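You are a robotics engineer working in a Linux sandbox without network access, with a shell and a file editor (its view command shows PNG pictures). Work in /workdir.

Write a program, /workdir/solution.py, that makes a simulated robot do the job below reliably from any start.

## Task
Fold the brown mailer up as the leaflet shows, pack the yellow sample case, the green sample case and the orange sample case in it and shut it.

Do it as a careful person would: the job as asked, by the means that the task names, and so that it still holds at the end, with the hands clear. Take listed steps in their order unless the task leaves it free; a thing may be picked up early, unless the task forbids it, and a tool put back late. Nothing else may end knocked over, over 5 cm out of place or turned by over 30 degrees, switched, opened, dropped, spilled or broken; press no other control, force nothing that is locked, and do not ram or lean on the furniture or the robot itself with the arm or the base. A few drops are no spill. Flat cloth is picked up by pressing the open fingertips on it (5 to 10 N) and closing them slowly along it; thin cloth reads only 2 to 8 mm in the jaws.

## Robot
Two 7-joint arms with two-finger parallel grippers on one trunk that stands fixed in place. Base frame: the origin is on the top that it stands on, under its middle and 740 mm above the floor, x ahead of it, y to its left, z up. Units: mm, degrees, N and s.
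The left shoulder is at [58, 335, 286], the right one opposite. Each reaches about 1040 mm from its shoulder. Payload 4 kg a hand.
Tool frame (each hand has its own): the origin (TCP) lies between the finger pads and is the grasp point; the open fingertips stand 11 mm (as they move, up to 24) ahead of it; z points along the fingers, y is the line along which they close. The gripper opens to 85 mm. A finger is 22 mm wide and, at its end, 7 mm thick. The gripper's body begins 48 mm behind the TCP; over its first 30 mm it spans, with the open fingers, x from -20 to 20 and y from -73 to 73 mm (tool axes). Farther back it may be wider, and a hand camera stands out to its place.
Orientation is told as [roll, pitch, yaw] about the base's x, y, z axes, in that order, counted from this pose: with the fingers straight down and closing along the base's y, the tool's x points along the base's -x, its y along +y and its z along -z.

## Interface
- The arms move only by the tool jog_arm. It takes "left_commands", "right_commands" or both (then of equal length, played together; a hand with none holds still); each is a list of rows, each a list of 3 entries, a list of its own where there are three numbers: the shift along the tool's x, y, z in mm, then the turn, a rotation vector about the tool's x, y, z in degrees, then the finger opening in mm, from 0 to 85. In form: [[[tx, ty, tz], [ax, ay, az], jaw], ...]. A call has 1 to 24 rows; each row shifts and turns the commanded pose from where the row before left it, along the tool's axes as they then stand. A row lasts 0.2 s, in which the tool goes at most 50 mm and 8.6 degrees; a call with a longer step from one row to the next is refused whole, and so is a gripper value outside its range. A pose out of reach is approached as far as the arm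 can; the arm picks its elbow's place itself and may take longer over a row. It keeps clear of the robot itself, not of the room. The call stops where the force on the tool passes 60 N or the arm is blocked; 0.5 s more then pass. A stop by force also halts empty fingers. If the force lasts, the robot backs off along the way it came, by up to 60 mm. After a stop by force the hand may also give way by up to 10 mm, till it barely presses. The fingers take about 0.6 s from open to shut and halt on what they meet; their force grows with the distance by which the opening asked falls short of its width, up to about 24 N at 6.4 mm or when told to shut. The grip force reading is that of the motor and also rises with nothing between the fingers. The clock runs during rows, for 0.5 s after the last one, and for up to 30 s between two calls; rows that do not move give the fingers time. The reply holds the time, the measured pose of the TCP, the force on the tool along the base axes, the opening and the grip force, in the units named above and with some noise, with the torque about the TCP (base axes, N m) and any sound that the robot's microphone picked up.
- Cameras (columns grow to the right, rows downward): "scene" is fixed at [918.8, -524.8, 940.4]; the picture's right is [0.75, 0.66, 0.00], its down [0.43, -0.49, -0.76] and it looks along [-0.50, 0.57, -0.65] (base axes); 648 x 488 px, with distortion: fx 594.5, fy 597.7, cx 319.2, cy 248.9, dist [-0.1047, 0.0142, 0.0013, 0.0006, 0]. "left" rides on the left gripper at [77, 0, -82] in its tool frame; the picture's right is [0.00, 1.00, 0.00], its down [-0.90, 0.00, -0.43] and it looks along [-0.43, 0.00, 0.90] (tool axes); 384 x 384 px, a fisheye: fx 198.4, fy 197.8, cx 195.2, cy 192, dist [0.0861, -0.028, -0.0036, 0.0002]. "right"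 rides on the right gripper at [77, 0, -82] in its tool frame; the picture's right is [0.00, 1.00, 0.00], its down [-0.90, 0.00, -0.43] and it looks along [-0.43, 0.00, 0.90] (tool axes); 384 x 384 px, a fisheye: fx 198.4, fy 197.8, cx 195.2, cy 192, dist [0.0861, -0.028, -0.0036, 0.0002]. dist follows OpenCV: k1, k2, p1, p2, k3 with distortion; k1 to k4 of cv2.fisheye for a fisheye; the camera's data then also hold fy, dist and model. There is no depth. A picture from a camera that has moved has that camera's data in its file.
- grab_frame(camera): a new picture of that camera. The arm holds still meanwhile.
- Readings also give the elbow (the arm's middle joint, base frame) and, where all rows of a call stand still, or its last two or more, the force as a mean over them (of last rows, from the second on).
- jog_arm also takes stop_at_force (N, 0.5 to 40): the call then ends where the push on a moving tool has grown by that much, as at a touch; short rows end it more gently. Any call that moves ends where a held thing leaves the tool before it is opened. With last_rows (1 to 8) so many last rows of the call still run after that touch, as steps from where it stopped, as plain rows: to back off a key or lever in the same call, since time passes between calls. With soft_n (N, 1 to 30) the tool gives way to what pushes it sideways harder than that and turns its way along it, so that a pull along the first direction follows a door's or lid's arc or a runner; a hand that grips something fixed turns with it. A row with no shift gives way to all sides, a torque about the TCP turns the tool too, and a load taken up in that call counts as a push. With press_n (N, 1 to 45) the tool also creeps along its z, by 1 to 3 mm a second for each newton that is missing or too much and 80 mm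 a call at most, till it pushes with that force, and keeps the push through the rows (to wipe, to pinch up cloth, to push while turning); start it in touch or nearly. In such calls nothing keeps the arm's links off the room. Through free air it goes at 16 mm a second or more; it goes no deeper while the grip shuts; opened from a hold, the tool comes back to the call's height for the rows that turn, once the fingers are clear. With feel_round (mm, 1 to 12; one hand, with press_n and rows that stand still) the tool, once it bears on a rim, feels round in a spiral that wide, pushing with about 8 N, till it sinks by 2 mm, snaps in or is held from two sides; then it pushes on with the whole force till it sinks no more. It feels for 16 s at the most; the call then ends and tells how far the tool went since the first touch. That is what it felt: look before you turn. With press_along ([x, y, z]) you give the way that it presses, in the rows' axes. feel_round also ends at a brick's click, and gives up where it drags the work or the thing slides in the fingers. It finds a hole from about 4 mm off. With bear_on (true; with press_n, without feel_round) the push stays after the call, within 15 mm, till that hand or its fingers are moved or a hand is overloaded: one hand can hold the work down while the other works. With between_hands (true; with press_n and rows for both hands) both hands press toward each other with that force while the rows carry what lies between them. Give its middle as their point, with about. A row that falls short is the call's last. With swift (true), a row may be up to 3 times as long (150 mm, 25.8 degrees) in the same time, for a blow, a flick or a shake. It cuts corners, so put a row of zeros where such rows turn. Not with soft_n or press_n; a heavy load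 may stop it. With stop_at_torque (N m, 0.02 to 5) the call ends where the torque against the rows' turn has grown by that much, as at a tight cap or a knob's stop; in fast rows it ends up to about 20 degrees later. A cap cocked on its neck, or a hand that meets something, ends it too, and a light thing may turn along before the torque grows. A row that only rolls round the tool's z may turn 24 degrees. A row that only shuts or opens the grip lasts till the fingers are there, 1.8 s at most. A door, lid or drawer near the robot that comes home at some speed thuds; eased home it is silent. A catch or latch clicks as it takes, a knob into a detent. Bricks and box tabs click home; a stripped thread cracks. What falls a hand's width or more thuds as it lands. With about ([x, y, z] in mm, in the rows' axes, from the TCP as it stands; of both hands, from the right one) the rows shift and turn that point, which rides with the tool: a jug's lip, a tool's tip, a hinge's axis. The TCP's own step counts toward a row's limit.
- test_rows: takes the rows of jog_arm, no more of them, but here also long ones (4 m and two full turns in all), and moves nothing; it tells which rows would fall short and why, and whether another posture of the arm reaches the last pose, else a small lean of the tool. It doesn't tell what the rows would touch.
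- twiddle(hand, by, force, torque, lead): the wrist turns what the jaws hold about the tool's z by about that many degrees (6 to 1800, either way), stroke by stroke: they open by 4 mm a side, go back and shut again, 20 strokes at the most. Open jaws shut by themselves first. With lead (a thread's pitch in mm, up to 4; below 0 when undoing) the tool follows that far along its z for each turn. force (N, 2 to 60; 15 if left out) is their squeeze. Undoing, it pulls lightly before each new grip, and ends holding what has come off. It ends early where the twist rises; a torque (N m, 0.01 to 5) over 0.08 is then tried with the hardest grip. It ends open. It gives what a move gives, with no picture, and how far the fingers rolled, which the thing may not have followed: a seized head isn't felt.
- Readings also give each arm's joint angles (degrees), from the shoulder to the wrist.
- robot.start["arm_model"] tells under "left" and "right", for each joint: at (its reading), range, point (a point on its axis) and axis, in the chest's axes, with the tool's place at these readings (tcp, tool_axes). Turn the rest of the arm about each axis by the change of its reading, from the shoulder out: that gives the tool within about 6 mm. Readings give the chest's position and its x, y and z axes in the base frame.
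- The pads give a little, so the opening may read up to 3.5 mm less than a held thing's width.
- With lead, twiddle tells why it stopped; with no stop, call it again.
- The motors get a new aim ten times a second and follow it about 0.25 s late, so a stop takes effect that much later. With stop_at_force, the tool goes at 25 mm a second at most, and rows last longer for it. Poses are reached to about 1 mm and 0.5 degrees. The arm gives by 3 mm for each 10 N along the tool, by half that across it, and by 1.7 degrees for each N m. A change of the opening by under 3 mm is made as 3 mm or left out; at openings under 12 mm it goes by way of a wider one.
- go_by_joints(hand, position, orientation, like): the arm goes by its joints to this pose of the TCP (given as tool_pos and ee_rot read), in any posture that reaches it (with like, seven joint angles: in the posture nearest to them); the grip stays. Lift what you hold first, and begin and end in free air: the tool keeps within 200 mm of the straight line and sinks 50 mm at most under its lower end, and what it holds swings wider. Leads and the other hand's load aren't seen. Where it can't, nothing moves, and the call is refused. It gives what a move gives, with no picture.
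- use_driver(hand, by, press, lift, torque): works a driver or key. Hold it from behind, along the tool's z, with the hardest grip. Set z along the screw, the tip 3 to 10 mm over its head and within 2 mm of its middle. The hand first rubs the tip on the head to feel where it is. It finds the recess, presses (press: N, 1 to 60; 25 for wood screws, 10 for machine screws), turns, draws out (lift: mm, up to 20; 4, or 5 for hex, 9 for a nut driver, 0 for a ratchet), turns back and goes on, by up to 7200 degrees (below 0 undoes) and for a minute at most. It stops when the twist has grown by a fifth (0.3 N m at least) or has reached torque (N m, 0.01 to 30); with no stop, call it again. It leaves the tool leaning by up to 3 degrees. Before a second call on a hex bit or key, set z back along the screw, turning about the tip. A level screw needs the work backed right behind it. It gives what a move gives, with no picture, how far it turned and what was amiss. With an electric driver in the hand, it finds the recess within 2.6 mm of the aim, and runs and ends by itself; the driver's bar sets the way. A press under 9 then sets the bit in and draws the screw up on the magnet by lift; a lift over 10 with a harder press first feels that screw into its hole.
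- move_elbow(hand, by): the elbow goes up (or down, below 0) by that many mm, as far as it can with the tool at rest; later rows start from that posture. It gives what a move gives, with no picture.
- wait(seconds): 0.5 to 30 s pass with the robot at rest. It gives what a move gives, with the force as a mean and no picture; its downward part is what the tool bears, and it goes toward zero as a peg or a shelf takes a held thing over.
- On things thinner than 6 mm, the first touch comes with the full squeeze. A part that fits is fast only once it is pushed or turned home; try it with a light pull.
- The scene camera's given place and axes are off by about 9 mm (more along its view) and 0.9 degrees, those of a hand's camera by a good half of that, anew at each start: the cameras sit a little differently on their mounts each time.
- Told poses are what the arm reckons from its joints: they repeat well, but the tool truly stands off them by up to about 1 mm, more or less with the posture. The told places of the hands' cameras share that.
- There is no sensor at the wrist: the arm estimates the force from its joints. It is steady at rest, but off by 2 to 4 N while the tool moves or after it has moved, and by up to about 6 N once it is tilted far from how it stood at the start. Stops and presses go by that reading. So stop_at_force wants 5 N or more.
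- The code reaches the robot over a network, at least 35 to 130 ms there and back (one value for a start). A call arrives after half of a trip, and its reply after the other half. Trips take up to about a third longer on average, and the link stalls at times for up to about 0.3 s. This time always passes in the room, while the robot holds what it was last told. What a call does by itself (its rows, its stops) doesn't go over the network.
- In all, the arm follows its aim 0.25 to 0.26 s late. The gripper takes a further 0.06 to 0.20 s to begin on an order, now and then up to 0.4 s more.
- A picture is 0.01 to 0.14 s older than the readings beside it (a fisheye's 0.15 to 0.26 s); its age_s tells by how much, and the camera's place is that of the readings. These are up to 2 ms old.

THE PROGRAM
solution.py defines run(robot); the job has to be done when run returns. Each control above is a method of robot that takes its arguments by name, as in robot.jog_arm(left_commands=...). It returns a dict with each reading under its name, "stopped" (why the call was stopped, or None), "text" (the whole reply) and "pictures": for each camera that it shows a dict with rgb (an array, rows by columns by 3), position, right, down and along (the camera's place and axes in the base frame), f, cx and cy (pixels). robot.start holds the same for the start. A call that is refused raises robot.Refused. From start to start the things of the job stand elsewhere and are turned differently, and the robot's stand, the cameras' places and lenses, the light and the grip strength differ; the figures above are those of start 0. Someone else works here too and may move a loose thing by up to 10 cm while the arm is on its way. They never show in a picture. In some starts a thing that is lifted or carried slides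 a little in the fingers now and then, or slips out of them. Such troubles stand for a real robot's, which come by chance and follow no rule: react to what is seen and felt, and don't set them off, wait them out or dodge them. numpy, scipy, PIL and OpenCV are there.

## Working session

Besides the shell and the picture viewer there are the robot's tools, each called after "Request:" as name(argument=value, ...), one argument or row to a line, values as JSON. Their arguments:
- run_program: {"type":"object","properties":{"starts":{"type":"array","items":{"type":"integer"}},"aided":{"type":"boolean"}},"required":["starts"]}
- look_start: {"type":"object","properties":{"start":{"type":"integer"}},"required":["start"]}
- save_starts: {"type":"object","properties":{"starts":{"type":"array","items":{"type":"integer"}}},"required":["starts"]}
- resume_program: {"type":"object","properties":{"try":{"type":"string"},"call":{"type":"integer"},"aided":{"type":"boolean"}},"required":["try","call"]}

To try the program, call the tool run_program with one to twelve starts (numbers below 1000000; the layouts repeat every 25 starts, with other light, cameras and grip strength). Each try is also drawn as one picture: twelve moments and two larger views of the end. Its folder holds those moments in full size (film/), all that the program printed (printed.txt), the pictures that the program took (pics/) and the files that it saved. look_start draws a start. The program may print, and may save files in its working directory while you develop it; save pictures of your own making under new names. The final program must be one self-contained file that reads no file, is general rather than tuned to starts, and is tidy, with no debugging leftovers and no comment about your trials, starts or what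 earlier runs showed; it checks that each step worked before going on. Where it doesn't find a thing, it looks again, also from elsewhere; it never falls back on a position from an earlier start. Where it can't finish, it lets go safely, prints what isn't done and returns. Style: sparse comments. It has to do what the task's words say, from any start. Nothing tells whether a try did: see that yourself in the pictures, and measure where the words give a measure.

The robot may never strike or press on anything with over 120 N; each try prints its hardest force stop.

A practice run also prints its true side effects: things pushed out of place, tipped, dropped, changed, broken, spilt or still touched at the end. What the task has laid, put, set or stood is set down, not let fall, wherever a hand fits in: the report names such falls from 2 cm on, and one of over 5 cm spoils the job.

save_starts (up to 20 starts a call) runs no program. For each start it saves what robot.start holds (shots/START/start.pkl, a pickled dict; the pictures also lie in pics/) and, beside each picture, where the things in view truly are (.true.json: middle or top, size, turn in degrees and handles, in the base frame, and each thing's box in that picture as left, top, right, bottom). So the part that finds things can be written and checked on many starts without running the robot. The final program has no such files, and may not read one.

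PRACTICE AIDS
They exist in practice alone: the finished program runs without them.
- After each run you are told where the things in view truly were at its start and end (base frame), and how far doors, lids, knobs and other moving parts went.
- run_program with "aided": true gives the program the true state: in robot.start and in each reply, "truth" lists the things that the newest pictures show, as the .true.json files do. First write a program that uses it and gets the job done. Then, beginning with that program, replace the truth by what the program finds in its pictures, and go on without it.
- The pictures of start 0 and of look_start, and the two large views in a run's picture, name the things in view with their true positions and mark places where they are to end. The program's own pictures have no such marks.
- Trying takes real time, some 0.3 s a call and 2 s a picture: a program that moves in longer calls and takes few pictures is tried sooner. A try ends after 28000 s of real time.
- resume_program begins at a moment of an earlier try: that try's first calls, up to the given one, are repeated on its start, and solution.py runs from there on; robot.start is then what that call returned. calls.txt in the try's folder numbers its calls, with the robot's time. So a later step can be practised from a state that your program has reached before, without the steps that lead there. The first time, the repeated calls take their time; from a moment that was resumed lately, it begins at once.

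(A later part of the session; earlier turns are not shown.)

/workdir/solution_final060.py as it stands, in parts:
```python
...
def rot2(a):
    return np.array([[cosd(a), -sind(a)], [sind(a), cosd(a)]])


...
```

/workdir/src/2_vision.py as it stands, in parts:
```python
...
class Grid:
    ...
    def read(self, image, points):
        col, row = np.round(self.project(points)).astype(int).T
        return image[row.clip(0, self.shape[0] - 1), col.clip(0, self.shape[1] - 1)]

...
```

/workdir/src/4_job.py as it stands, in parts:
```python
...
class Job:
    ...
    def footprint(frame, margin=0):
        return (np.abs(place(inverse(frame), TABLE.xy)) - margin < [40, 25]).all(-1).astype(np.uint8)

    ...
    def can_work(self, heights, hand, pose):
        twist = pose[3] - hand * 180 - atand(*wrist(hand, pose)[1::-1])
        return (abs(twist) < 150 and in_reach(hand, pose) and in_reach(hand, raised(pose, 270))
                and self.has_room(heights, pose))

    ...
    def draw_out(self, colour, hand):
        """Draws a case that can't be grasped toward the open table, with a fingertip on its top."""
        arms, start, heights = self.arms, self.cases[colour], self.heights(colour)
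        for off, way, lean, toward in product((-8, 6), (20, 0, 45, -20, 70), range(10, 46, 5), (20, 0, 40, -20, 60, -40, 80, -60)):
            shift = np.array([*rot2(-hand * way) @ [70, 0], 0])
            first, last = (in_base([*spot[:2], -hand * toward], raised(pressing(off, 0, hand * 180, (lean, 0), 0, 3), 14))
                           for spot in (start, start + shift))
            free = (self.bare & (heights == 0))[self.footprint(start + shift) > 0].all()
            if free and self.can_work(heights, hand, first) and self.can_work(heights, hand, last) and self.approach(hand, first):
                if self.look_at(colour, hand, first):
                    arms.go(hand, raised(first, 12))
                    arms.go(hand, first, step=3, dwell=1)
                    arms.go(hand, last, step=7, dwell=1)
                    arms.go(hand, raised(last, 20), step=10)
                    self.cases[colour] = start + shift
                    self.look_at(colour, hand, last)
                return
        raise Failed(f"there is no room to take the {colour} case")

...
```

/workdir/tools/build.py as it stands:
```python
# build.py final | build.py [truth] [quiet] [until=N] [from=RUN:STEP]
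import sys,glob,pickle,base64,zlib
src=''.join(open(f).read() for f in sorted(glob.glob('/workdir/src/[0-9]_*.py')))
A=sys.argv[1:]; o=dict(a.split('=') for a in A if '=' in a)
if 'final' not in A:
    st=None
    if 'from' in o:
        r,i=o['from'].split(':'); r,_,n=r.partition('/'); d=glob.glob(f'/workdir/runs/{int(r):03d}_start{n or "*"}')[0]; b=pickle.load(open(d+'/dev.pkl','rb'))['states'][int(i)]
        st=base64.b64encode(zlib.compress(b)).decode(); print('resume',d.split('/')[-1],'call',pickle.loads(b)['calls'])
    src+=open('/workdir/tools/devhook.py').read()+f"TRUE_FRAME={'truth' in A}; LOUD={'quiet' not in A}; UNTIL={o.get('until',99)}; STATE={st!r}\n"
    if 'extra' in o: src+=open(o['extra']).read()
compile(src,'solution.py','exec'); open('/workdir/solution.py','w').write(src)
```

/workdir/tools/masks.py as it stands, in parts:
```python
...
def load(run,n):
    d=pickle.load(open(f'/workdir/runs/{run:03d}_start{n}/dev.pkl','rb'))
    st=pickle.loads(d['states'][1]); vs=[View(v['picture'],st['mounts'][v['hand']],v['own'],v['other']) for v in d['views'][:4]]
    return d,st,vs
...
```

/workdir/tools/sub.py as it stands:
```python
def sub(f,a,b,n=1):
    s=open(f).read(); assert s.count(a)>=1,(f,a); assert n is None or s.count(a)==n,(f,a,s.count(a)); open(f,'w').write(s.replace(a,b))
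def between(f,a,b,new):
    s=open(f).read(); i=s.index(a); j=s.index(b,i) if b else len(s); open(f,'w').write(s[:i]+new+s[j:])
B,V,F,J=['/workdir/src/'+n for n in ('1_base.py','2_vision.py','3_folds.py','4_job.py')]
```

Request:
resume_program(
  try="064_start112",
  call=290,
  aided=true,
)

```text
start 112: the program ran to its end; ended at 736 s after 79 calls; force stops 0; side effects: none; picture: runs/066_start112/film.png
truly, at the start (base frame, mm): brown mailer middle [235.0, 12.0, 2.0], turned 65.0 degrees; yellow sample case middle [246.0, -252.0, 9.0], turned 54.0 degrees; brown mailer inside top [232.0, 14.0, 3.0], turned 65.0 degrees; green sample case middle [23.0, -168.0, 9.0], turned -62.0 degrees; orange sample case middle [179.0, 393.0, 9.0], turned 128.0 degrees; brown mailer right inner wall middle [320.0, 192.0, 2.0], turned to 0.0 degrees (shut 90.0, open 0.0); brown mailer right wall top middle [305.0, 161.0, 2.0], turned to 0.0 degrees (shut 90.0, open 0.0); brown mailer right front ear middle [362.0, 84.0, 2.0], turned to -0.0 degrees (shut 90.0, open 0.0); brown mailer right outer wall middle [290.0, 130.0, 2.0], turned to -0.0 degrees (shut 90.0, open 0.0); brown mailer front wall middle [312.0, -24.0, 2.0], turned to 0.0 degrees (shut 90.0, open 0.0); brown mailer right back ear middle [210.0, 155.0, 2.0], turned to 0.0 degrees (shut 90.0, open 0.0); brown mailer left front ear middle [261.0, -131.0, 2.0], turned to -0.0 degrees (shut 90.0, open 0.0); brown mailer left outer wall middle [180.0, -106.0, 2.0], turned to -0.0 degrees (shut 90.0, open 0.0); brown mailer right lid wing middle [128.0, 184.0, 2.0], turned to 0.0 degrees (shut 90.0, open 0.0); brown mailer back wall middle [158.0, 48.0, 2.0], turned to -0.0 degrees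 (shut 90.0, open 0.0); brown mailer left wall top middle [165.0, -137.0, 2.0], turned to 0.0 degrees (shut 90.0, open 0.0)
truly, at the end (base frame, mm): brown mailer middle [329.0, 88.0, 2.0], turned 90.0 degrees; yellow sample case middle [321.0, 136.0, 12.0], turned 5.0 degrees; brown mailer inside top [325.0, 88.0, 3.0], turned 90.0 degrees; green sample case middle [323.0, 36.0, 12.0], turned 178.0 degrees; orange sample case middle [322.0, 86.0, 12.0], turned 180.0 degrees; brown mailer right lid wing middle [274.0, 198.0, 117.0], turned to 0.1 degrees (shut 90.0, open 0.0); brown mailer left lid wing middle [274.0, -23.0, 117.0], turned to 0.2 degrees (shut 90.0, open 0.0); brown mailer tuck flap middle [273.0, 88.0, 197.0], turned to -0.0 degrees (shut 90.0, open 0.0); brown mailer right wall top middle [329.0, 183.0, 65.0], turned to 85.5 degrees (shut 90.0, open 0.0); brown mailer left wall top middle [329.0, -8.0, 65.0], turned to 82.4 degrees (shut 90.0, open 0.0); brown mailer lid middle [274.0, 88.0, 117.0], turned to 0.3 degrees (shut 90.0, open 0.0); brown mailer right outer wall middle [329.0, 186.0, 33.0], turned to 89.6 degrees (shut 90.0, open 0.0); brown mailer left outer wall middle [329.0, -11.0, 33.0], turned to 89.6 degrees (shut 90.0, open 0.0); brown mailer right inner wall middle [329.0, 179.0, 34.0], turned to 93.9 degrees (shut 90.0, open 0.0); brown mailer left inner wall middle [329.0, -4.0, 34.0], turned to 96.9 degrees (shut 90.0, open 0.0); brown mailer right front ear middle [359.0, 183.0, 32.0], turned to 89.5 degrees (shut 90.0, open 0.0)
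truly, parts that move: brown mailer right inner wall turns from 90 (shut) to 0 (open) degrees: 0 at the start, 0 to 93.9 on the way, 93.9 at the end; brown mailer right wall top turns from 90 (shut) to 0 (open) degrees: 0 at the start, 0 to 85.5 on the way, 85.5 at the end; brown mailer right front ear turns from 90 (shut) to 0 (open) degrees: -0 at the start, -0 to 89.5 on the way, 89.5 at the end; brown mailer right outer wall turns from 90 (shut) to 0 (open) degrees: -0 at the start, -0 to 89.6 on the way, 89.6 at the end; brown mailer front wall turns from 90 (shut) to 0 (open) degrees: 0 at the start, 0 to 90.2 on the way, 90.2 at the end; brown mailer right back ear turns from 90 (shut) to 0 (open) degrees: 0 at the start, 0 to 0 on the way, 0 at the end; brown mailer left front ear turns from 90 (shut) to 0 (open) degrees: -0 at the start, -0 to 89.5 on the way, 89.5 at the end; brown mailer left outer wall turns from 90 (shut) to 0 (open) degrees: -0 at the start, -0 to 89.6 on the way, 89.6 at the end
  orange v0 err 0.0 -2.4 -0.1 true 107 374 124 9 0
  orange v1 err -0.1 -3.0 -0.3 true 107 374 124 9 0
  orange v2 err 0.8 -2.7 -0.5 true 172 350 124 9 0
  orange v3 err 0.7 -1.8 -0.4 true 172 350 124 9 0
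  picked orange (1, (270, 30, 180)) gap 75.8
  orange v4 err -0.1 -1.5 -0.1 true 240 352 168 9 0
  picked orange (1, (180, 15, 180)) gap 45.9
  fit v5 q=0.99 err -0.4 -1.2 0.3 t0 L=1/0
  band orange v6 -0.6 -5.8 true 0.1 0.3 0 z90 t0
  band yellow v7 -7.3 59.4 true -8.2 63.7 5 z12 t0
  band green v7 -6.3 -62.8 true -5.9 -64.3 -1 z12 t0
  band orange v7 -6.2 -1.3 true -7.1 -0.3 0 z12 t0
13 pack the orange case: None 716s cpu 10 | 329 88 0 t0 B=89 i+=94 i-=97 o+=90 o-=90 t+=86 t-=82
  band yellow v8 -7.2 59.8 true -8.2 63.7 5 z12 t0
  band green v8 -6.3 -62.9 true -5.9 -64.3 -1 z12 t0
  band orange v8 -6.0 -1.5 true -7.1 -0.3 0 z12 t0
  band yellow v9 -6.7 48.2 true -8.2 49.7 5 z12 t0
  band green v9 -5.8 -51.3 true -5.9 -50.3 -2 z12 t0
  band orange v9 -5.9 -2.4 true -7.1 -0.3 0 z12 t0
  fit v10 q=0.93 err -0.1 -1.5 -0.1 t0 L=1/0
14 close the cases up: None 736s cpu 1 | 329 88 0 t0 fe+=90 i+=94 i-=97 o+=90 o-=90 t+=86 t-=82
```

```bash
cd /workdir; python3 - <<'E'
exec(open('/workdir/tools/sub.py').read())
sub(J,"""        for off, way, lean, toward in product((-8, 6), (20, 0, 45, -20, 70), range(10, 46, 5), (20, 0, 40, -20, 60, -40, 80, -60)):
            shift = np.array([*rot2(-hand * way) @ [70, 0], 0])
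""","""        shifts = [np.array([*rot2(-hand * way) @ [70, 0], 0]) for way in (20, 0, 45, -20, 70)]
        shifts = [shift for shift in shifts if (self.bare & (heights == 0))[self.footprint(start + shift) > 0].all()]
        towards = sorted(range(-70, 91, 10), key=lambda toward: abs(toward - 20))
        for off, shift, lean, toward in product((-8, 6), shifts, range(10, 46, 5), towards):
""")
sub(J,"""            free = (self.bare & (heights == 0))[self.footprint(start + shift) > 0].all()
            if free and self.can_work(heights, hand, first)""","""            if self.can_work(heights, hand, first)""")
E
python3 tools/build.py final; cp -r src src_bak066; ls shots | tr '\n' ' '; ls runs | grep -E "start(21|46|71|96)$"; python3 - <<'E'
import json,glob
for f in glob.glob('/workdir/shots/21/pics/*scene*.true.json')+glob.glob('/workdir/shots/21/*scene*.true.json'):
    for t in json.load(open(f)):
        if not t['name'].startswith('brown mailer '): print(t['name'],t.get('centre'),t.get('yaw'),t.get('size'))
E
```

```text
0 1 10 11 12 13 14 15 16 17 18 19 2 20 21 22 23 24 25 26 27 28 29 3 30 31 32 33 34 35 36 37 38 39 4 40 41 42 43 44 5 6 7 8 9 003_start21
004_start21
057_start96
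059_start96Traceback (most recent call last):
  File "<stdin>", line 4, in <module>
TypeError: string indices must be integers, not 'str'
```

View /workdir/runs/059_start96/film.png

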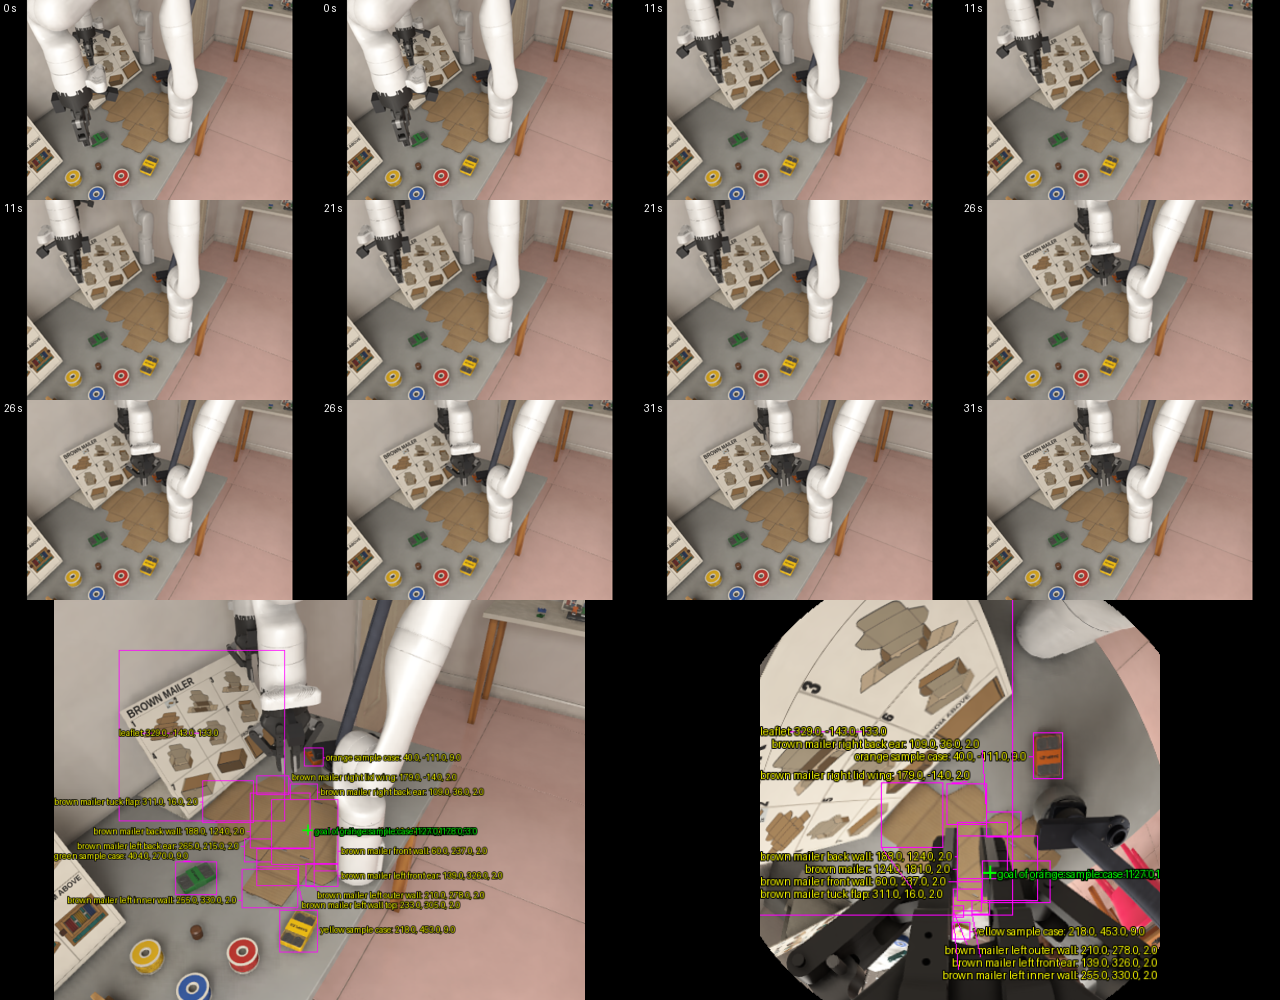

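Request:
run_program(
  starts=[114,115,116,117,118,119,120,121,122,123,124,125],
)

```text
start 114: the program ran to its end; ended at 960 s after 436 calls; force stops 0; side effects: none; picture: runs/067_start114/film.png
truly, at the start (base frame, mm): brown mailer middle [248.0, 141.0, 2.0], turned 62.0 degrees; yellow sample case middle [43.0, -202.0, 9.0], turned -82.0 degrees; brown mailer inside top [244.0, 143.0, 3.0], turned 62.0 degrees; green sample case middle [335.0, -124.0, 9.0], turned 111.0 degrees; orange sample case middle [221.0, 452.0, 9.0], turned 124.0 degrees; brown mailer front wall middle [323.0, 101.0, 2.0], turned to 0.0 degrees (shut 90.0, open 0.0); brown mailer left front ear middle [266.0, -4.0, 2.0], turned to -0.0 degrees (shut 90.0, open 0.0); brown mailer right front ear middle [377.0, 206.0, 2.0], turned to -0.0 degrees (shut 90.0, open 0.0); brown mailer right inner wall middle [341.0, 317.0, 2.0], turned to 0.0 degrees (shut 90.0, open 0.0); brown mailer left outer wall middle [187.0, 26.0, 2.0], turned to -0.0 degrees (shut 90.0, open 0.0); brown mailer left wall top middle [170.0, -5.0, 2.0], turned to 0.0 degrees (shut 90.0, open 0.0); brown mailer right wall top middle [325.0, 286.0, 2.0], turned to 0.0 degrees (shut 90.0, open 0.0); brown mailer left inner wall middle [154.0, -35.0, 2.0], turned to 0.0 degrees (shut 90.0, open 0.0); brown mailer right outer wall middle [308.0, 256.0, 2.0], turned to -0.0 degrees (shut 90.0, open 0.0); brown mailer back wall middle [172.0, 181.0, 2.0], turned to -0.0 degrees (shut 90.0, open 0.0); brown mailer left back ear middle [118.0, 75.0, 2.0], turned to 0.0 degrees (shut 90.0, open 0.0)
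truly, at the end (base frame, mm): brown mailer right wall top middle [331.0, 187.0, 65.0], turned to 85.1 degrees (shut 90.0, open 0.0); brown mailer left wall top middle [326.0, -4.0, 65.0], turned to 85.0 degrees (shut 90.0, open 0.0); brown mailer right outer wall middle [332.0, 190.0, 33.0], turned to 89.6 degrees (shut 90.0, open 0.0); brown mailer right lid wing middle [330.0, 177.0, 39.0], turned to 92.9 degrees (shut 90.0, open 0.0); brown mailer left outer wall middle [326.0, -7.0, 33.0], turned to 89.6 degrees (shut 90.0, open 0.0); brown mailer left lid wing middle [325.0, 5.0, 39.0], turned to 91.9 degrees (shut 90.0, open 0.0); brown mailer right inner wall middle [331.0, 183.0, 34.0], turned to 94.2 degrees (shut 90.0, open 0.0); brown mailer left inner wall middle [326.0, 0.0, 34.0], turned to 94.3 degrees (shut 90.0, open 0.0); brown mailer lid middle [328.0, 91.0, 62.0], turned to 91.4 degrees (shut 90.0, open 0.0); brown mailer back wall middle [275.0, 93.0, 33.0], turned to 91.2 degrees (shut 90.0, open 0.0); red cord reel middle [260.0, -325.0, 15.0], turned 90.0 degrees; brown mailer tuck flap middle [380.0, 90.0, 32.0], turned to 88.2 degrees (shut 90.0, open 0.0); brown mailer front wall middle [383.0, 90.0, 33.0], turned to 89.2 degrees (shut 90.0, open 0.0); rod knob middle [150.0, -330.0, 11.0], turned -90.0 degrees; blue cord reel middle [230.0, -425.0, 15.0], turned 90.0 degrees; yellow cord reel middle [110.0, -420.0, 15.0], turned 90.0 degrees
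truly, parts that move: brown mailer front wall turns from 90 (shut) to 0 (open) degrees: 0 at the start, 0 to 141.7 on the way, 89.2 at the end; brown mailer left front ear turns from 90 (shut) to 0 (open) degrees: -0 at the start, -14.1 to 158.9 on the way, 89.5 at the end; brown mailer right front ear turns from 90 (shut) to 0 (open) degrees: -0 at the start, -14.1 to 157.8 on the way, 89.5 at the end; brown mailer right inner wall turns from 90 (shut) to 0 (open) degrees: 0 at the start, 0 to 108.9 on the way, 94.2 at the end; brown mailer left outer wall turns from 90 (shut) to 0 (open) degrees: -0 at the start, -0 to 90.4 on the way, 89.6 at the end; brown mailer left wall top turns from 90 (shut) to 0 (open) degrees: 0 at the start, -0.3 to 98.5 on the way, 85 at the end; brown mailer right wall top turns from 90 (shut) to 0 (open) degrees: 0 at the start, 0 to 98.4 on the way, 85.1 at the end; brown mailer left inner wall turns from 90 (shut) to 0 (open) degrees: 0 at the start, 0 to 109 on the way, 94.3 at the end
The mailer is folded, packed and shut.

start 115: the program ran to its end; ended at 865 s after 415 calls; force stops 0; side effects: none; picture: runs/067_start115/film.png
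truly, at the start (base frame, mm): brown mailer middle [222.0, 9.0, 2.0], turned 64.0 degrees; yellow sample case middle [282.0, -252.0, 9.0], turned -178.0 degrees; brown mailer inside top [218.0, 11.0, 3.0], turned 64.0 degrees; green sample case middle [17.0, -118.0, 9.0], turned -20.0 degrees; orange sample case middle [240.0, 292.0, 9.0], turned -107.0 degrees; brown mailer right front ear middle [349.0, 79.0, 2.0], turned to -0.0 degrees (shut 90.0, open 0.0); brown mailer right inner wall middle [309.0, 188.0, 2.0], turned to 0.0 degrees (shut 90.0, open 0.0); brown mailer right wall top middle [294.0, 157.0, 2.0], turned to 0.0 degrees (shut 90.0, open 0.0); brown mailer right outer wall middle [279.0, 126.0, 2.0], turned to -0.0 degrees (shut 90.0, open 0.0); brown mailer front wall middle [298.0, -28.0, 2.0], turned to 0.0 degrees (shut 90.0, open 0.0); brown mailer left front ear middle [245.0, -134.0, 2.0], turned to -0.0 degrees (shut 90.0, open 0.0); red cord reel middle [260.0, -425.0, 15.0], turned 90.0 degrees; brown mailer right back ear middle [198.0, 153.0, 2.0], turned to 0.0 degrees (shut 90.0, open 0.0); brown mailer back wall middle [145.0, 47.0, 2.0], turned to -0.0 degrees (shut 90.0, open 0.0); brown mailer left outer wall middle [165.0, -108.0, 2.0], turned to -0.0 degrees (shut 90.0, open 0.0); brown mailer right lid wing middle [117.0, 183.0, 2.0], turned to 0.0 degrees (shut 90.0, open 0.0)
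truly, at the end (base frame, mm): brown mailer left wall top middle [342.0, -11.0, 65.0], turned to 85.3 degrees (shut 90.0, open 0.0); brown mailer right wall top middle [334.0, 179.0, 65.0], turned to 84.8 degrees (shut 90.0, open 0.0); brown mailer left outer wall middle [342.0, -14.0, 33.0], turned to 89.6 degrees (shut 90.0, open 0.0); brown mailer left lid wing middle [340.0, -1.0, 39.0], turned to 93.7 degrees (shut 90.0, open 0.0); brown mailer right outer wall middle [334.0, 182.0, 33.0], turned to 89.6 degrees (shut 90.0, open 0.0); brown mailer right lid wing middle [333.0, 170.0, 39.0], turned to 91.7 degrees (shut 90.0, open 0.0); brown mailer left inner wall middle [342.0, -7.0, 34.0], turned to 94.0 degrees (shut 90.0, open 0.0); brown mailer right inner wall middle [334.0, 175.0, 34.0], turned to 94.6 degrees (shut 90.0, open 0.0); brown mailer lid middle [337.0, 84.0, 62.0], turned to 91.4 degrees (shut 90.0, open 0.0); brown mailer back wall middle [284.0, 82.0, 33.0], turned to 91.2 degrees (shut 90.0, open 0.0); brown mailer tuck flap middle [389.0, 86.0, 32.0], turned to 88.2 degrees (shut 90.0, open 0.0); brown mailer front wall middle [392.0, 86.0, 33.0], turned to 89.2 degrees (shut 90.0, open 0.0); red cord reel middle [260.0, -425.0, 15.0], turned 90.0 degrees; rod knob middle [150.0, -430.0, 11.0], turned -90.0 degrees
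truly, parts that move: brown mailer right front ear turns from 90 (shut) to 0 (open) degrees: -0 at the start, -12.5 to 159.1 on the way, 89.5 at the end; brown mailer right inner wall turns from 90 (shut) to 0 (open) degrees: 0 at the start, 0 to 109.3 on the way, 94.6 at the end; brown mailer right wall top turns from 90 (shut) to 0 (open) degrees: 0 at the start, 0 to 98.2 on the way, 84.8 at the end; brown mailer right outer wall turns from 90 (shut) to 0 (open) degrees: -0 at the start, -0 to 90.3 on the way, 89.6 at the end; brown mailer front wall turns from 90 (shut) to 0 (open) degrees: 0 at the start, 0 to 141 on the way, 89.2 at the end; brown mailer left front ear turns from 90 (shut) to 0 (open) degrees: -0 at the start, -12.5 to 156.9 on the way, 89.5 at the end; brown mailer right back ear turns from 90 (shut) to 0 (open) degrees: 0 at the start, -65.4 to 160.7 on the way, 89.5 at the end; brown mailer back wall turns from 90 (shut) to 0 (open) degrees: -0 at the start, -0 to 158.9 on the way, 91.2 at the end
The mailer is folded, packed and shut.

start 116: the program ran to its end; ended at 856 s after 411 calls; force stops 0; side effects: none; picture: runs/067_start116/film.png
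truly, at the start (base frame, mm): brown mailer middle [212.0, 74.0, 2.0], turned 62.0 degrees; yellow sample case middle [255.0, -215.0, 9.0], turned -144.0 degrees; brown mailer inside top [208.0, 76.0, 3.0], turned 62.0 degrees; green sample case middle [106.0, -217.0, 9.0], turned 77.0 degrees; orange sample case middle [209.0, 365.0, 9.0], turned 146.0 degrees; brown mailer right inner wall middle [307.0, 249.0, 2.0], turned to 0.0 degrees (shut 90.0, open 0.0); brown mailer right front ear middle [343.0, 138.0, 2.0], turned to -0.0 degrees (shut 90.0, open 0.0); brown mailer right wall top middle [291.0, 219.0, 2.0], turned to 0.0 degrees (shut 90.0, open 0.0); brown mailer left front ear middle [229.0, -71.0, 2.0], turned to -0.0 degrees (shut 90.0, open 0.0); brown mailer front wall middle [287.0, 33.0, 2.0], turned to 0.0 degrees (shut 90.0, open 0.0); brown mailer right outer wall middle [274.0, 188.0, 2.0], turned to -0.0 degrees (shut 90.0, open 0.0); brown mailer left outer wall middle [150.0, -41.0, 2.0], turned to -0.0 degrees (shut 90.0, open 0.0); brown mailer left wall top middle [133.0, -71.0, 2.0], turned to 0.0 degrees (shut 90.0, open 0.0); brown mailer right back ear middle [195.0, 218.0, 2.0], turned to 0.0 degrees (shut 90.0, open 0.0); brown mailer left inner wall middle [117.0, -101.0, 2.0], turned to 0.0 degrees (shut 90.0, open 0.0)
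truly, at the end (base frame, mm): brown mailer right wall top middle [342.0, 185.0, 65.0], turned to 84.1 degrees (shut 90.0, open 0.0); brown mailer left wall top middle [334.0, -6.0, 65.0], turned to 81.3 degrees (shut 90.0, open 0.0); brown mailer right outer wall middle [342.0, 188.0, 33.0], turned to 89.6 degrees (shut 90.0, open 0.0); brown mailer left outer wall middle [334.0, -9.0, 33.0], turned to 89.6 degrees (shut 90.0, open 0.0); brown mailer right lid wing middle [340.0, 175.0, 39.0], turned to 93.4 degrees (shut 90.0, open 0.0); brown mailer left lid wing middle [334.0, 4.0, 39.0], turned to 92.5 degrees (shut 90.0, open 0.0); brown mailer right inner wall middle [341.0, 181.0, 34.0], turned to 95.2 degrees (shut 90.0, open 0.0); brown mailer left inner wall middle [335.0, -2.0, 35.0], turned to 97.9 degrees (shut 90.0, open 0.0); brown mailer lid middle [338.0, 90.0, 62.0], turned to 91.4 degrees (shut 90.0, open 0.0); brown mailer back wall middle [285.0, 91.0, 33.0], turned to 91.1 degrees (shut 90.0, open 0.0); brown mailer front wall middle [392.0, 87.0, 33.0], turned to 89.3 degrees (shut 90.0, open 0.0); red cord reel middle [260.0, -425.0, 15.0], turned 90.0 degrees; rod knob middle [150.0, -430.0, 11.0], turned -90.0 degrees
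truly, parts that move: brown mailer right inner wall turns from 90 (shut) to 0 (open) degrees: 0 at the start, 0 to 109.2 on the way, 95.2 at the end; brown mailer right front ear turns from 90 (shut) to 0 (open) degrees: -0 at the start, -14.9 to 155 on the way, 89.5 at the end; brown mailer right wall top turns from 90 (shut) to 0 (open) degrees: 0 at the start, 0 to 98.6 on the way, 84.1 at the end; brown mailer left front ear turns from 90 (shut) to 0 (open) degrees: -0 at the start, -14.9 to 159.3 on the way, 89.5 at the end; brown mailer front wall turns from 90 (shut) to 0 (open) degrees: 0 at the start, 0 to 142.1 on the way, 89.3 at the end; brown mailer right outer wall turns from 90 (shut) to 0 (open) degrees: -0 at the start, -0 to 90.3 on the way, 89.6 at the end; brown mailer left outer wall turns from 90 (shut) to 0 (open) degrees: -0 at the start, -0 to 90.4 on the way, 89.6 at the end; brown mailer left wall top turns from 90 (shut) to 0 (open) degrees: 0 at the start, -0.4 to 98.6 on the way, 81.3 at the end
The mailer is folded, packed and shut.

start 117: the program ran to its end; ended at 810 s after 378 calls; force stops 0; side effects: none; picture: runs/067_start117/film.png
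truly, at the start (base frame, mm): brown mailer middle [231.0, 149.0, 2.0], turned 76.0 degrees; yellow sample case middle [155.0, -253.0, 9.0], turned 94.0 degrees; brown mailer inside top [227.0, 150.0, 3.0], turned 76.0 degrees; green sample case middle [54.0, -159.0, 9.0], turned 21.0 degrees; orange sample case middle [205.0, 449.0, 9.0], turned -3.0 degrees; brown mailer left front ear middle [284.0, 14.0, 2.0], turned to -0.0 degrees (shut 90.0, open 0.0); brown mailer front wall middle [314.0, 129.0, 2.0], turned to 0.0 degrees (shut 90.0, open 0.0); brown mailer left outer wall middle [200.0, 23.0, 2.0], turned to -0.0 degrees (shut 90.0, open 0.0); brown mailer left wall top middle [192.0, -11.0, 2.0], turned to 0.0 degrees (shut 90.0, open 0.0); brown mailer left inner wall middle [184.0, -44.0, 2.0], turned to 0.0 degrees (shut 90.0, open 0.0); brown mailer right front ear middle [341.0, 245.0, 2.0], turned to -0.0 degrees (shut 90.0, open 0.0); brown mailer left back ear middle [121.0, 54.0, 2.0], turned to 0.0 degrees (shut 90.0, open 0.0); brown mailer back wall middle [148.0, 170.0, 2.0], turned to -0.0 degrees (shut 90.0, open 0.0); brown mailer right outer wall middle [262.0, 276.0, 2.0], turned to -0.0 degrees (shut 90.0, open 0.0); brown mailer right inner wall middle [278.0, 343.0, 2.0], turned to 0.0 degrees (shut 90.0, open 0.0); brown mailer right wall top middle [270.0, 309.0, 2.0], turned to 0.0 degrees (shut 90.0, open 0.0)
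truly, at the end (base frame, mm): brown mailer right wall top middle [333.0, 185.0, 65.0], turned to 85.4 degrees (shut 90.0, open 0.0); brown mailer left wall top middle [332.0, -6.0, 65.0], turned to 85.4 degrees (shut 90.0, open 0.0); brown mailer right outer wall middle [334.0, 188.0, 33.0], turned to 89.6 degrees (shut 90.0, open 0.0); brown mailer left outer wall middle [332.0, -9.0, 33.0], turned to 89.6 degrees (shut 90.0, open 0.0); brown mailer right lid wing middle [332.0, 175.0, 39.0], turned to 92.8 degrees (shut 90.0, open 0.0); brown mailer left lid wing middle [331.0, 4.0, 39.0], turned to 93.7 degrees (shut 90.0, open 0.0); brown mailer right inner wall middle [333.0, 181.0, 34.0], turned to 93.9 degrees (shut 90.0, open 0.0); brown mailer left inner wall middle [332.0, -2.0, 34.0], turned to 93.9 degrees (shut 90.0, open 0.0); brown mailer lid middle [332.0, 90.0, 62.0], turned to 91.3 degrees (shut 90.0, open 0.0); brown mailer back wall middle [279.0, 90.0, 33.0], turned to 91.2 degrees (shut 90.0, open 0.0); red cord reel middle [260.0, -325.0, 15.0], turned 90.0 degrees; brown mailer tuck flap middle [384.0, 89.0, 32.0], turned to 88.3 degrees (shut 90.0, open 0.0); brown mailer front wall middle [387.0, 89.0, 33.0], turned to 89.2 degrees (shut 90.0, open 0.0); rod knob middle [150.0, -330.0, 11.0], turned -90.0 degrees; blue cord reel middle [230.0, -425.0, 15.0], turned 90.0 degrees; yellow cord reel middle [110.0, -420.0, 15.0], turned 90.0 degrees
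truly, parts that move: brown mailer left front ear turns from 90 (shut) to 0 (open) degrees: -0 at the start, -14 to 157.4 on the way, 89.5 at the end; brown mailer front wall turns from 90 (shut) to 0 (open) degrees: 0 at the start, 0 to 141.7 on the way, 89.2 at the end; brown mailer left outer wall turns from 90 (shut) to 0 (open) degrees: -0 at the start, -0 to 90.4 on the way, 89.6 at the end; brown mailer left wall top turns from 90 (shut) to 0 (open) degrees: 0 at the start, -0.4 to 98.4 on the way, 85.4 at the end; brown mailer left inner wall turns from 90 (shut) to 0 (open) degrees: 0 at the start, 0 to 109.8 on the way, 93.9 at the end; brown mailer right front ear turns from 90 (shut) to 0 (open) degrees: -0 at the start, -14 to 156.2 on the way, 89.5 at the end; brown mailer left back ear turns from 90 (shut) to 0 (open) degrees: 0 at the start, -60.6 to 156.4 on the way, 89.5 at the end; brown mailer back wall turns from 90 (shut) to 0 (open) degrees: -0 at the start, -0 to 157.4 on the way, 91.2 at the end
The mailer is folded, packed and shut.

start 118: the program ran to its end; ended at 851 s after 407 calls; force stops 0; side effects: none; picture: runs/067_start118/film.png
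truly, at the start (base frame, mm): brown mailer middle [260.0, 45.0, 2.0], turned 92.0 degrees; yellow sample case middle [319.0, -342.0, 9.0], turned -31.0 degrees; brown mailer inside top [256.0, 45.0, 3.0], turned 92.0 degrees; green sample case middle [45.0, -206.0, 9.0], turned 39.0 degrees; orange sample case middle [326.0, 329.0, 9.0], turned -90.0 degrees; brown mailer right front ear middle [340.0, 167.0, 2.0], turned to -0.0 degrees (shut 90.0, open 0.0); brown mailer front wall middle [345.0, 48.0, 2.0], turned to 0.0 degrees (shut 90.0, open 0.0); brown mailer right outer wall middle [255.0, 175.0, 2.0], turned to -0.0 degrees (shut 90.0, open 0.0); brown mailer right wall top middle [254.0, 209.0, 2.0], turned to 0.0 degrees (shut 90.0, open 0.0); brown mailer right inner wall middle [253.0, 244.0, 2.0], turned to 0.0 degrees (shut 90.0, open 0.0); brown mailer left front ear middle [349.0, -71.0, 2.0], turned to -0.0 degrees (shut 90.0, open 0.0); brown mailer right back ear middle [172.0, 160.0, 2.0], turned to 0.0 degrees (shut 90.0, open 0.0); brown mailer back wall middle [175.0, 41.0, 2.0], turned to -0.0 degrees (shut 90.0, open 0.0); brown mailer left inner wall middle [268.0, -154.0, 2.0], turned to 0.0 degrees (shut 90.0, open 0.0); brown mailer left outer wall middle [265.0, -85.0, 2.0], turned to -0.0 degrees (shut 90.0, open 0.0); red cord reel middle [260.0, -425.0, 15.0], turned 90.0 degrees
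truly, at the end (base frame, mm): brown mailer left wall top middle [339.0, -6.0, 65.0], turned to 81.0 degrees (shut 90.0, open 0.0); brown mailer right wall top middle [329.0, 184.0, 65.0], turned to 86.9 degrees (shut 90.0, open 0.0); brown mailer left outer wall middle [339.0, -10.0, 33.0], turned to 89.6 degrees (shut 90.0, open 0.0); brown mailer right outer wall middle [328.0, 187.0, 33.0], turned to 89.6 degrees (shut 90.0, open 0.0); brown mailer left lid wing middle [337.0, 2.0, 39.0], turned to 91.9 degrees (shut 90.0, open 0.0); brown mailer right lid wing middle [328.0, 174.0, 39.0], turned to 92.8 degrees (shut 90.0, open 0.0); brown mailer left inner wall middle [339.0, -3.0, 35.0], turned to 98.3 degrees (shut 90.0, open 0.0); brown mailer right inner wall middle [329.0, 180.0, 34.0], turned to 92.4 degrees (shut 90.0, open 0.0); brown mailer lid middle [333.0, 89.0, 62.0], turned to 91.4 degrees (shut 90.0, open 0.0); brown mailer back wall middle [280.0, 86.0, 33.0], turned to 91.2 degrees (shut 90.0, open 0.0); brown mailer front wall middle [388.0, 92.0, 33.0], turned to 89.2 degrees (shut 90.0, open 0.0); red cord reel middle [260.0, -425.0, 15.0], turned 90.0 degrees; rod knob middle [150.0, -430.0, 11.0], turned -90.0 degrees
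truly, parts that move: brown mailer right front ear turns from 90 (shut) to 0 (open) degrees: -0 at the start, -13.5 to 157 on the way, 89.5 at the end; brown mailer front wall turns from 90 (shut) to 0 (open) degrees: 0 at the start, 0 to 141.4 on the way, 89.2 at the end; brown mailer right outer wall turns from 90 (shut) to 0 (open) degrees: -0 at the start, -0 to 90 on the way, 89.6 at the end; brown mailer right wall top turns from 90 (shut) to 0 (open) degrees: 0 at the start, 0 to 98.1 on the way, 86.9 at the end; brown mailer right inner wall turns from 90 (shut) to 0 (open) degrees: 0 at the start, 0 to 109 on the way, 92.4 at the end; brown mailer left front ear turns from 90 (shut) to 0 (open) degrees: -0 at the start, -13.5 to 158.6 on the way, 89.5 at the end; brown mailer right back ear turns from 90 (shut) to 0 (open) degrees: 0 at the start, -62.1 to 159.7 on the way, 89.5 at the end; brown mailer back wall turns from 90 (shut) to 0 (open) degrees: -0 at the start, -0 to 157.9 on the way, 91.2 at the end
The mailer is folded, packed and shut.

start 119: the program ran to its end; ended at 816 s after 383 calls; force stops 0; side effects: none; picture: runs/067_start119/film.png
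truly, at the start (base frame, mm): brown mailer middle [190.0, 36.0, 2.0], turned 89.0 degrees; yellow sample case middle [180.0, -294.0, 9.0], turned 15.0 degrees; brown mailer inside top [186.0, 36.0, 3.0], turned 89.0 degrees; green sample case middle [68.0, -193.0, 9.0], turned -164.0 degrees; orange sample case middle [191.0, 365.0, 9.0], turned 26.0 degrees; brown mailer right front ear middle [277.0, 153.0, 2.0], turned to -0.0 degrees (shut 90.0, open 0.0); brown mailer front wall middle [276.0, 34.0, 2.0], turned to 0.0 degrees (shut 90.0, open 0.0); red cord reel middle [260.0, -425.0, 15.0], turned 90.0 degrees; brown mailer right wall top middle [193.0, 200.0, 2.0], turned to 0.0 degrees (shut 90.0, open 0.0); brown mailer right outer wall middle [193.0, 166.0, 2.0], turned to -0.0 degrees (shut 90.0, open 0.0); brown mailer right inner wall middle [194.0, 235.0, 2.0], turned to 0.0 degrees (shut 90.0, open 0.0); brown mailer left front ear middle [272.0, -85.0, 2.0], turned to -0.0 degrees (shut 90.0, open 0.0); brown mailer left inner wall middle [187.0, -163.0, 2.0], turned to 0.0 degrees (shut 90.0, open 0.0); brown mailer left wall top middle [187.0, -129.0, 2.0], turned to 0.0 degrees (shut 90.0, open 0.0); brown mailer left outer wall middle [188.0, -94.0, 2.0], turned to -0.0 degrees (shut 90.0, open 0.0); brown mailer right back ear middle [108.0, 156.0, 2.0], turned to 0.0 degrees (shut 90.0, open 0.0)
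truly, at the end (base frame, mm): brown mailer left wall top middle [343.0, -4.0, 65.0], turned to 84.2 degrees (shut 90.0, open 0.0); brown mailer right wall top middle [340.0, 186.0, 65.0], turned to 85.6 degrees (shut 90.0, open 0.0); brown mailer left outer wall middle [343.0, -8.0, 33.0], turned to 89.6 degrees (shut 90.0, open 0.0); brown mailer left lid wing middle [342.0, 4.0, 39.0], turned to 91.1 degrees (shut 90.0, open 0.0); brown mailer right outer wall middle [340.0, 190.0, 33.0], turned to 89.6 degrees (shut 90.0, open 0.0); brown mailer right lid wing middle [339.0, 177.0, 39.0], turned to 93.5 degrees (shut 90.0, open 0.0); brown mailer left inner wall middle [343.0, 0.0, 34.0], turned to 95.1 degrees (shut 90.0, open 0.0); brown mailer right inner wall middle [340.0, 182.0, 34.0], turned to 93.7 degrees (shut 90.0, open 0.0); brown mailer lid middle [341.0, 91.0, 62.0], turned to 91.3 degrees (shut 90.0, open 0.0); brown mailer back wall middle [288.0, 90.0, 33.0], turned to 91.2 degrees (shut 90.0, open 0.0); brown mailer tuck flap middle [393.0, 92.0, 32.0], turned to 88.3 degrees (shut 90.0, open 0.0); brown mailer front wall middle [396.0, 92.0, 33.0], turned to 89.2 degrees (shut 90.0, open 0.0); red cord reel middle [260.0, -425.0, 15.0], turned 90.0 degrees; rod knob middle [150.0, -430.0, 11.0], turned -90.0 degrees
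truly, parts that move: brown mailer right front ear turns from 90 (shut) to 0 (open) degrees: -0 at the start, -14.6 to 157.6 on the way, 89.5 at the end; brown mailer front wall turns from 90 (shut) to 0 (open) degrees: 0 at the start, 0 to 142 on the way, 89.2 at the end; brown mailer right wall top turns from 90 (shut) to 0 (open) degrees: 0 at the start, 0 to 98.8 on the way, 85.6 at the end; brown mailer right outer wall turns from 90 (shut) to 0 (open) degrees: -0 at the start, -0 to 90.3 on the way, 89.6 at the end; brown mailer right inner wall turns from 90 (shut) to 0 (open) degrees: 0 at the start, 0 to 108.7 on the way, 93.7 at the end; brown mailer left front ear turns from 90 (shut) to 0 (open) degrees: -0 at the start, -14.6 to 158.5 on the way, 89.5 at the end; brown mailer left inner wall turns from 90 (shut) to 0 (open) degrees: 0 at the start, 0 to 108.2 on the way, 95.1 at the end; brown mailer left wall top turns from 90 (shut) to 0 (open) degrees: 0 at the start, -0.4 to 98.7 on the way, 84.2 at the end
The mailer is folded, packed and shut.

start 120: the program ran to its end; ended at 883 s after 408 calls; force stops 0; side effects: none; picture: runs/067_start120/film.png
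truly, at the start (base frame, mm): brown mailer middle [269.0, 109.0, 2.0], turned 118.0 degrees; yellow sample case middle [148.0, -203.0, 9.0], turned 30.0 degrees; brown mailer inside top [265.0, 107.0, 3.0], turned 118.0 degrees; green sample case middle [255.0, -175.0, 9.0], turned -49.0 degrees; orange sample case middle [236.0, 372.0, 9.0], turned 131.0 degrees; brown mailer left wall top middle [346.0, -36.0, 2.0], turned to 0.0 degrees (shut 90.0, open 0.0); brown mailer left inner wall middle [362.0, -67.0, 2.0], turned to 0.0 degrees (shut 90.0, open 0.0); brown mailer left outer wall middle [330.0, -6.0, 2.0], turned to -0.0 degrees (shut 90.0, open 0.0); brown mailer left front ear middle [399.0, 44.0, 2.0], turned to -0.0 degrees (shut 90.0, open 0.0); brown mailer left back ear middle [250.0, -35.0, 2.0], turned to 0.0 degrees (shut 90.0, open 0.0); brown mailer front wall middle [344.0, 149.0, 2.0], turned to 0.0 degrees (shut 90.0, open 0.0); brown mailer left lid wing middle [170.0, -68.0, 2.0], turned to 0.0 degrees (shut 90.0, open 0.0); brown mailer back wall middle [193.0, 69.0, 2.0], turned to -0.0 degrees (shut 90.0, open 0.0); brown mailer right front ear middle [287.0, 254.0, 2.0], turned to -0.0 degrees (shut 90.0, open 0.0); brown mailer lid middle [119.0, 30.0, 2.0], turned to -0.0 degrees (shut 90.0, open 0.0); red cord reel middle [260.0, -325.0, 15.0], turned 90.0 degrees
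truly, at the end (base frame, mm): brown mailer left wall top middle [333.0, -9.0, 65.0], turned to 84.1 degrees (shut 90.0, open 0.0); brown mailer right wall top middle [328.0, 181.0, 65.0], turned to 83.1 degrees (shut 90.0, open 0.0); brown mailer left outer wall middle [333.0, -12.0, 33.0], turned to 89.6 degrees (shut 90.0, open 0.0); brown mailer right outer wall middle [328.0, 185.0, 33.0], turned to 89.6 degrees (shut 90.0, open 0.0); brown mailer left lid wing middle [332.0, 0.0, 39.0], turned to 92.5 degrees (shut 90.0, open 0.0); brown mailer right lid wing middle [327.0, 172.0, 39.0], turned to 92.6 degrees (shut 90.0, open 0.0); brown mailer left inner wall middle [333.0, -5.0, 34.0], turned to 95.2 degrees (shut 90.0, open 0.0); brown mailer right inner wall middle [328.0, 177.0, 34.0], turned to 96.2 degrees (shut 90.0, open 0.0); brown mailer lid middle [330.0, 86.0, 62.0], turned to 91.4 degrees (shut 90.0, open 0.0); brown mailer back wall middle [277.0, 85.0, 33.0], turned to 91.2 degrees (shut 90.0, open 0.0); red cord reel middle [260.0, -325.0, 15.0], turned 90.0 degrees; brown mailer tuck flap middle [382.0, 88.0, 32.0], turned to 88.2 degrees (shut 90.0, open 0.0); brown mailer front wall middle [385.0, 88.0, 33.0], turned to 89.2 degrees (shut 90.0, open 0.0); rod knob middle [150.0, -330.0, 11.0], turned -90.0 degrees; blue cord reel middle [230.0, -425.0, 15.0], turned 90.0 degrees; yellow cord reel middle [110.0, -420.0, 15.0], turned 90.0 degrees
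truly, parts that move: brown mailer left wall top turns from 90 (shut) to 0 (open) degrees: 0 at the start, -0.4 to 98.8 on the way, 84.1 at the end; brown mailer left inner wall turns from 90 (shut) to 0 (open) degrees: 0 at the start, 0 to 109.3 on the way, 95.2 at the end; brown mailer left outer wall turns from 90 (shut) to 0 (open) degrees: -0 at the start, -0 to 90.4 on the way, 89.6 at the end; brown mailer left front ear turns from 90 (shut) to 0 (open) degrees: -0 at the start, -15.5 to 156.6 on the way, 89.5 at the end; brown mailer left back ear turns from 90 (shut) to 0 (open) degrees: 0 at the start, -63.1 to 156.9 on the way, 89.5 at the end; brown mailer front wall turns from 90 (shut) to 0 (open) degrees: 0 at the start, 0 to 142.2 on the way, 89.2 at the end; brown mailer left lid wing turns from 90 (shut) to 0 (open) degrees: 0 at the start, 0 to 159.1 on the way, 92.5 at the end; brown mailer back wall turns from 90 (shut) to 0 (open) degrees: -0 at the start, -0 to 158.2 on the way, 91.2 at the end
The mailer is folded, packed and shut.

start 121: the program ran to its end; ended at 16 s after 5 calls; force stops 0; side effects: none; picture: runs/067_start121/film.png
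truly, at the start (base frame, mm): brown mailer middle [124.0, 181.0, 2.0], turned -131.0 degrees; yellow sample case middle [218.0, 453.0, 9.0], turned -129.0 degrees; brown mailer inside top [127.0, 178.0, 3.0], turned -131.0 degrees; green sample case middle [404.0, 270.0, 9.0], turned -157.0 degrees; orange sample case middle [40.0, -111.0, 9.0], turned -82.0 degrees; leaflet middle [329.0, -143.0, 133.0], turned -136.0 degrees; brown mailer tuck flap middle [311.0, 16.0, 2.0], turned to -0.0 degrees (shut 90.0, open 0.0); brown mailer lid middle [251.0, 69.0, 2.0], turned to 0.0 degrees (shut 90.0, open 0.0); brown mailer left lid wing middle [324.0, 152.0, 2.0], turned to 0.0 degrees (shut 90.0, open 0.0); blue cord reel middle [421.0, 534.0, 15.0], turned -135.0 degrees; brown mailer right lid wing middle [179.0, -14.0, 2.0], turned to 0.0 degrees (shut 90.0, open 0.0); brown mailer back wall middle [188.0, 124.0, 2.0], turned to 0.0 degrees (shut 90.0, open 0.0); cord comb middle [481.0, 714.0, 15.0], turned -132.0 degrees; brown mailer left back ear middle [265.0, 215.0, 2.0], turned to 0.0 degrees (shut 90.0, open 0.0); red cord reel middle [329.0, 484.0, 15.0], turned -135.0 degrees; dispenser base middle [590.0, 606.0, 31.0], turned -135.0 degrees
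truly, at the end (base frame, mm): brown mailer middle [124.0, 181.0, 2.0], turned -131.0 degrees; yellow sample case middle [218.0, 453.0, 9.0], turned -129.0 degrees; brown mailer inside top [127.0, 178.0, 3.0], turned -131.0 degrees; green sample case middle [404.0, 270.0, 9.0], turned -157.0 degrees; orange sample case middle [40.0, -111.0, 9.0], turned -82.0 degrees; leaflet middle [329.0, -143.0, 133.0], turned -136.0 degrees; rod knob middle [410.0, 410.0, 11.0], turned 45.0 degrees; yellow cord reel middle [502.0, 445.0, 15.0], turned -135.0 degrees; brown mailer left inner wall middle [255.0, 330.0, 2.0], turned to -0.0 degrees (shut 90.0, open 0.0); red cord reel middle [329.0, 484.0, 15.0], turned -135.0 degrees; brown mailer left back ear middle [265.0, 215.0, 2.0], turned to 0.0 degrees (shut 90.0, open 0.0); brown mailer left wall top middle [233.0, 305.0, 2.0], turned to -0.0 degrees (shut 90.0, open 0.0); brown mailer left lid wing middle [324.0, 152.0, 2.0], turned to 0.0 degrees (shut 90.0, open 0.0); brown mailer tuck flap middle [311.0, 16.0, 2.0], turned to -0.0 degrees (shut 90.0, open 0.0); brown mailer left outer wall middle [210.0, 278.0, 2.0], turned to -0.0 degrees (shut 90.0, open 0.0); blue cord reel middle [421.0, 534.0, 15.0], turned -135.0 degrees
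truly, parts that move: brown mailer tuck flap turns from 90 (shut) to 0 (open) degrees: -0 at the start, -0 to -0 on the way, -0 at the end; brown mailer lid turns from 90 (shut) to 0 (open) degrees: 0 at the start, 0 to 0 on the way, 0 at the end; brown mailer left lid wing turns from 90 (shut) to 0 (open) degrees: 0 at the start, 0 to 0 on the way, 0 at the end; brown mailer right lid wing turns from 90 (shut) to 0 (open) degrees: 0 at the start, 0 to 0 on the way, 0 at the end; brown mailer back wall turns from 90 (shut) to 0 (open) degrees: 0 at the start, 0 to 0 on the way, 0 at the end; brown mailer left back ear turns from 90 (shut) to 0 (open) degrees: 0 at the start, 0 to 0 on the way, 0 at the end; brown mailer left inner wall turns from 90 (shut) to 0 (open) degrees: -0 at the start, -0 to -0 on the way, -0 at the end; brown mailer left wall top turns from 90 (shut) to 0 (open) degrees: -0 at the start, -0 to -0 on the way, -0 at the end
Could not look the table over: stopped (right hand): the arm was blocked (forearm on something outside); the commanded pose is now the measured one. Not done: look the table over; move cases out of the way; slide the blank to the table's edge; loosen the back crease; fold the front wall; fold the back wall; fold the left ears; fold the right ears; square the back wall; lock the right side wall; lock the left side wall; pack the yellow case; pack the green case; pack the orange case; close the cases up; fold the right wing; fold the left wing; bend the flap; tuck the flap in; press the lid shut

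start 122: the program ran to its end; ended at 898 s after 427 calls; force stops 0; side effects: none; picture: runs/067_start122/film.png
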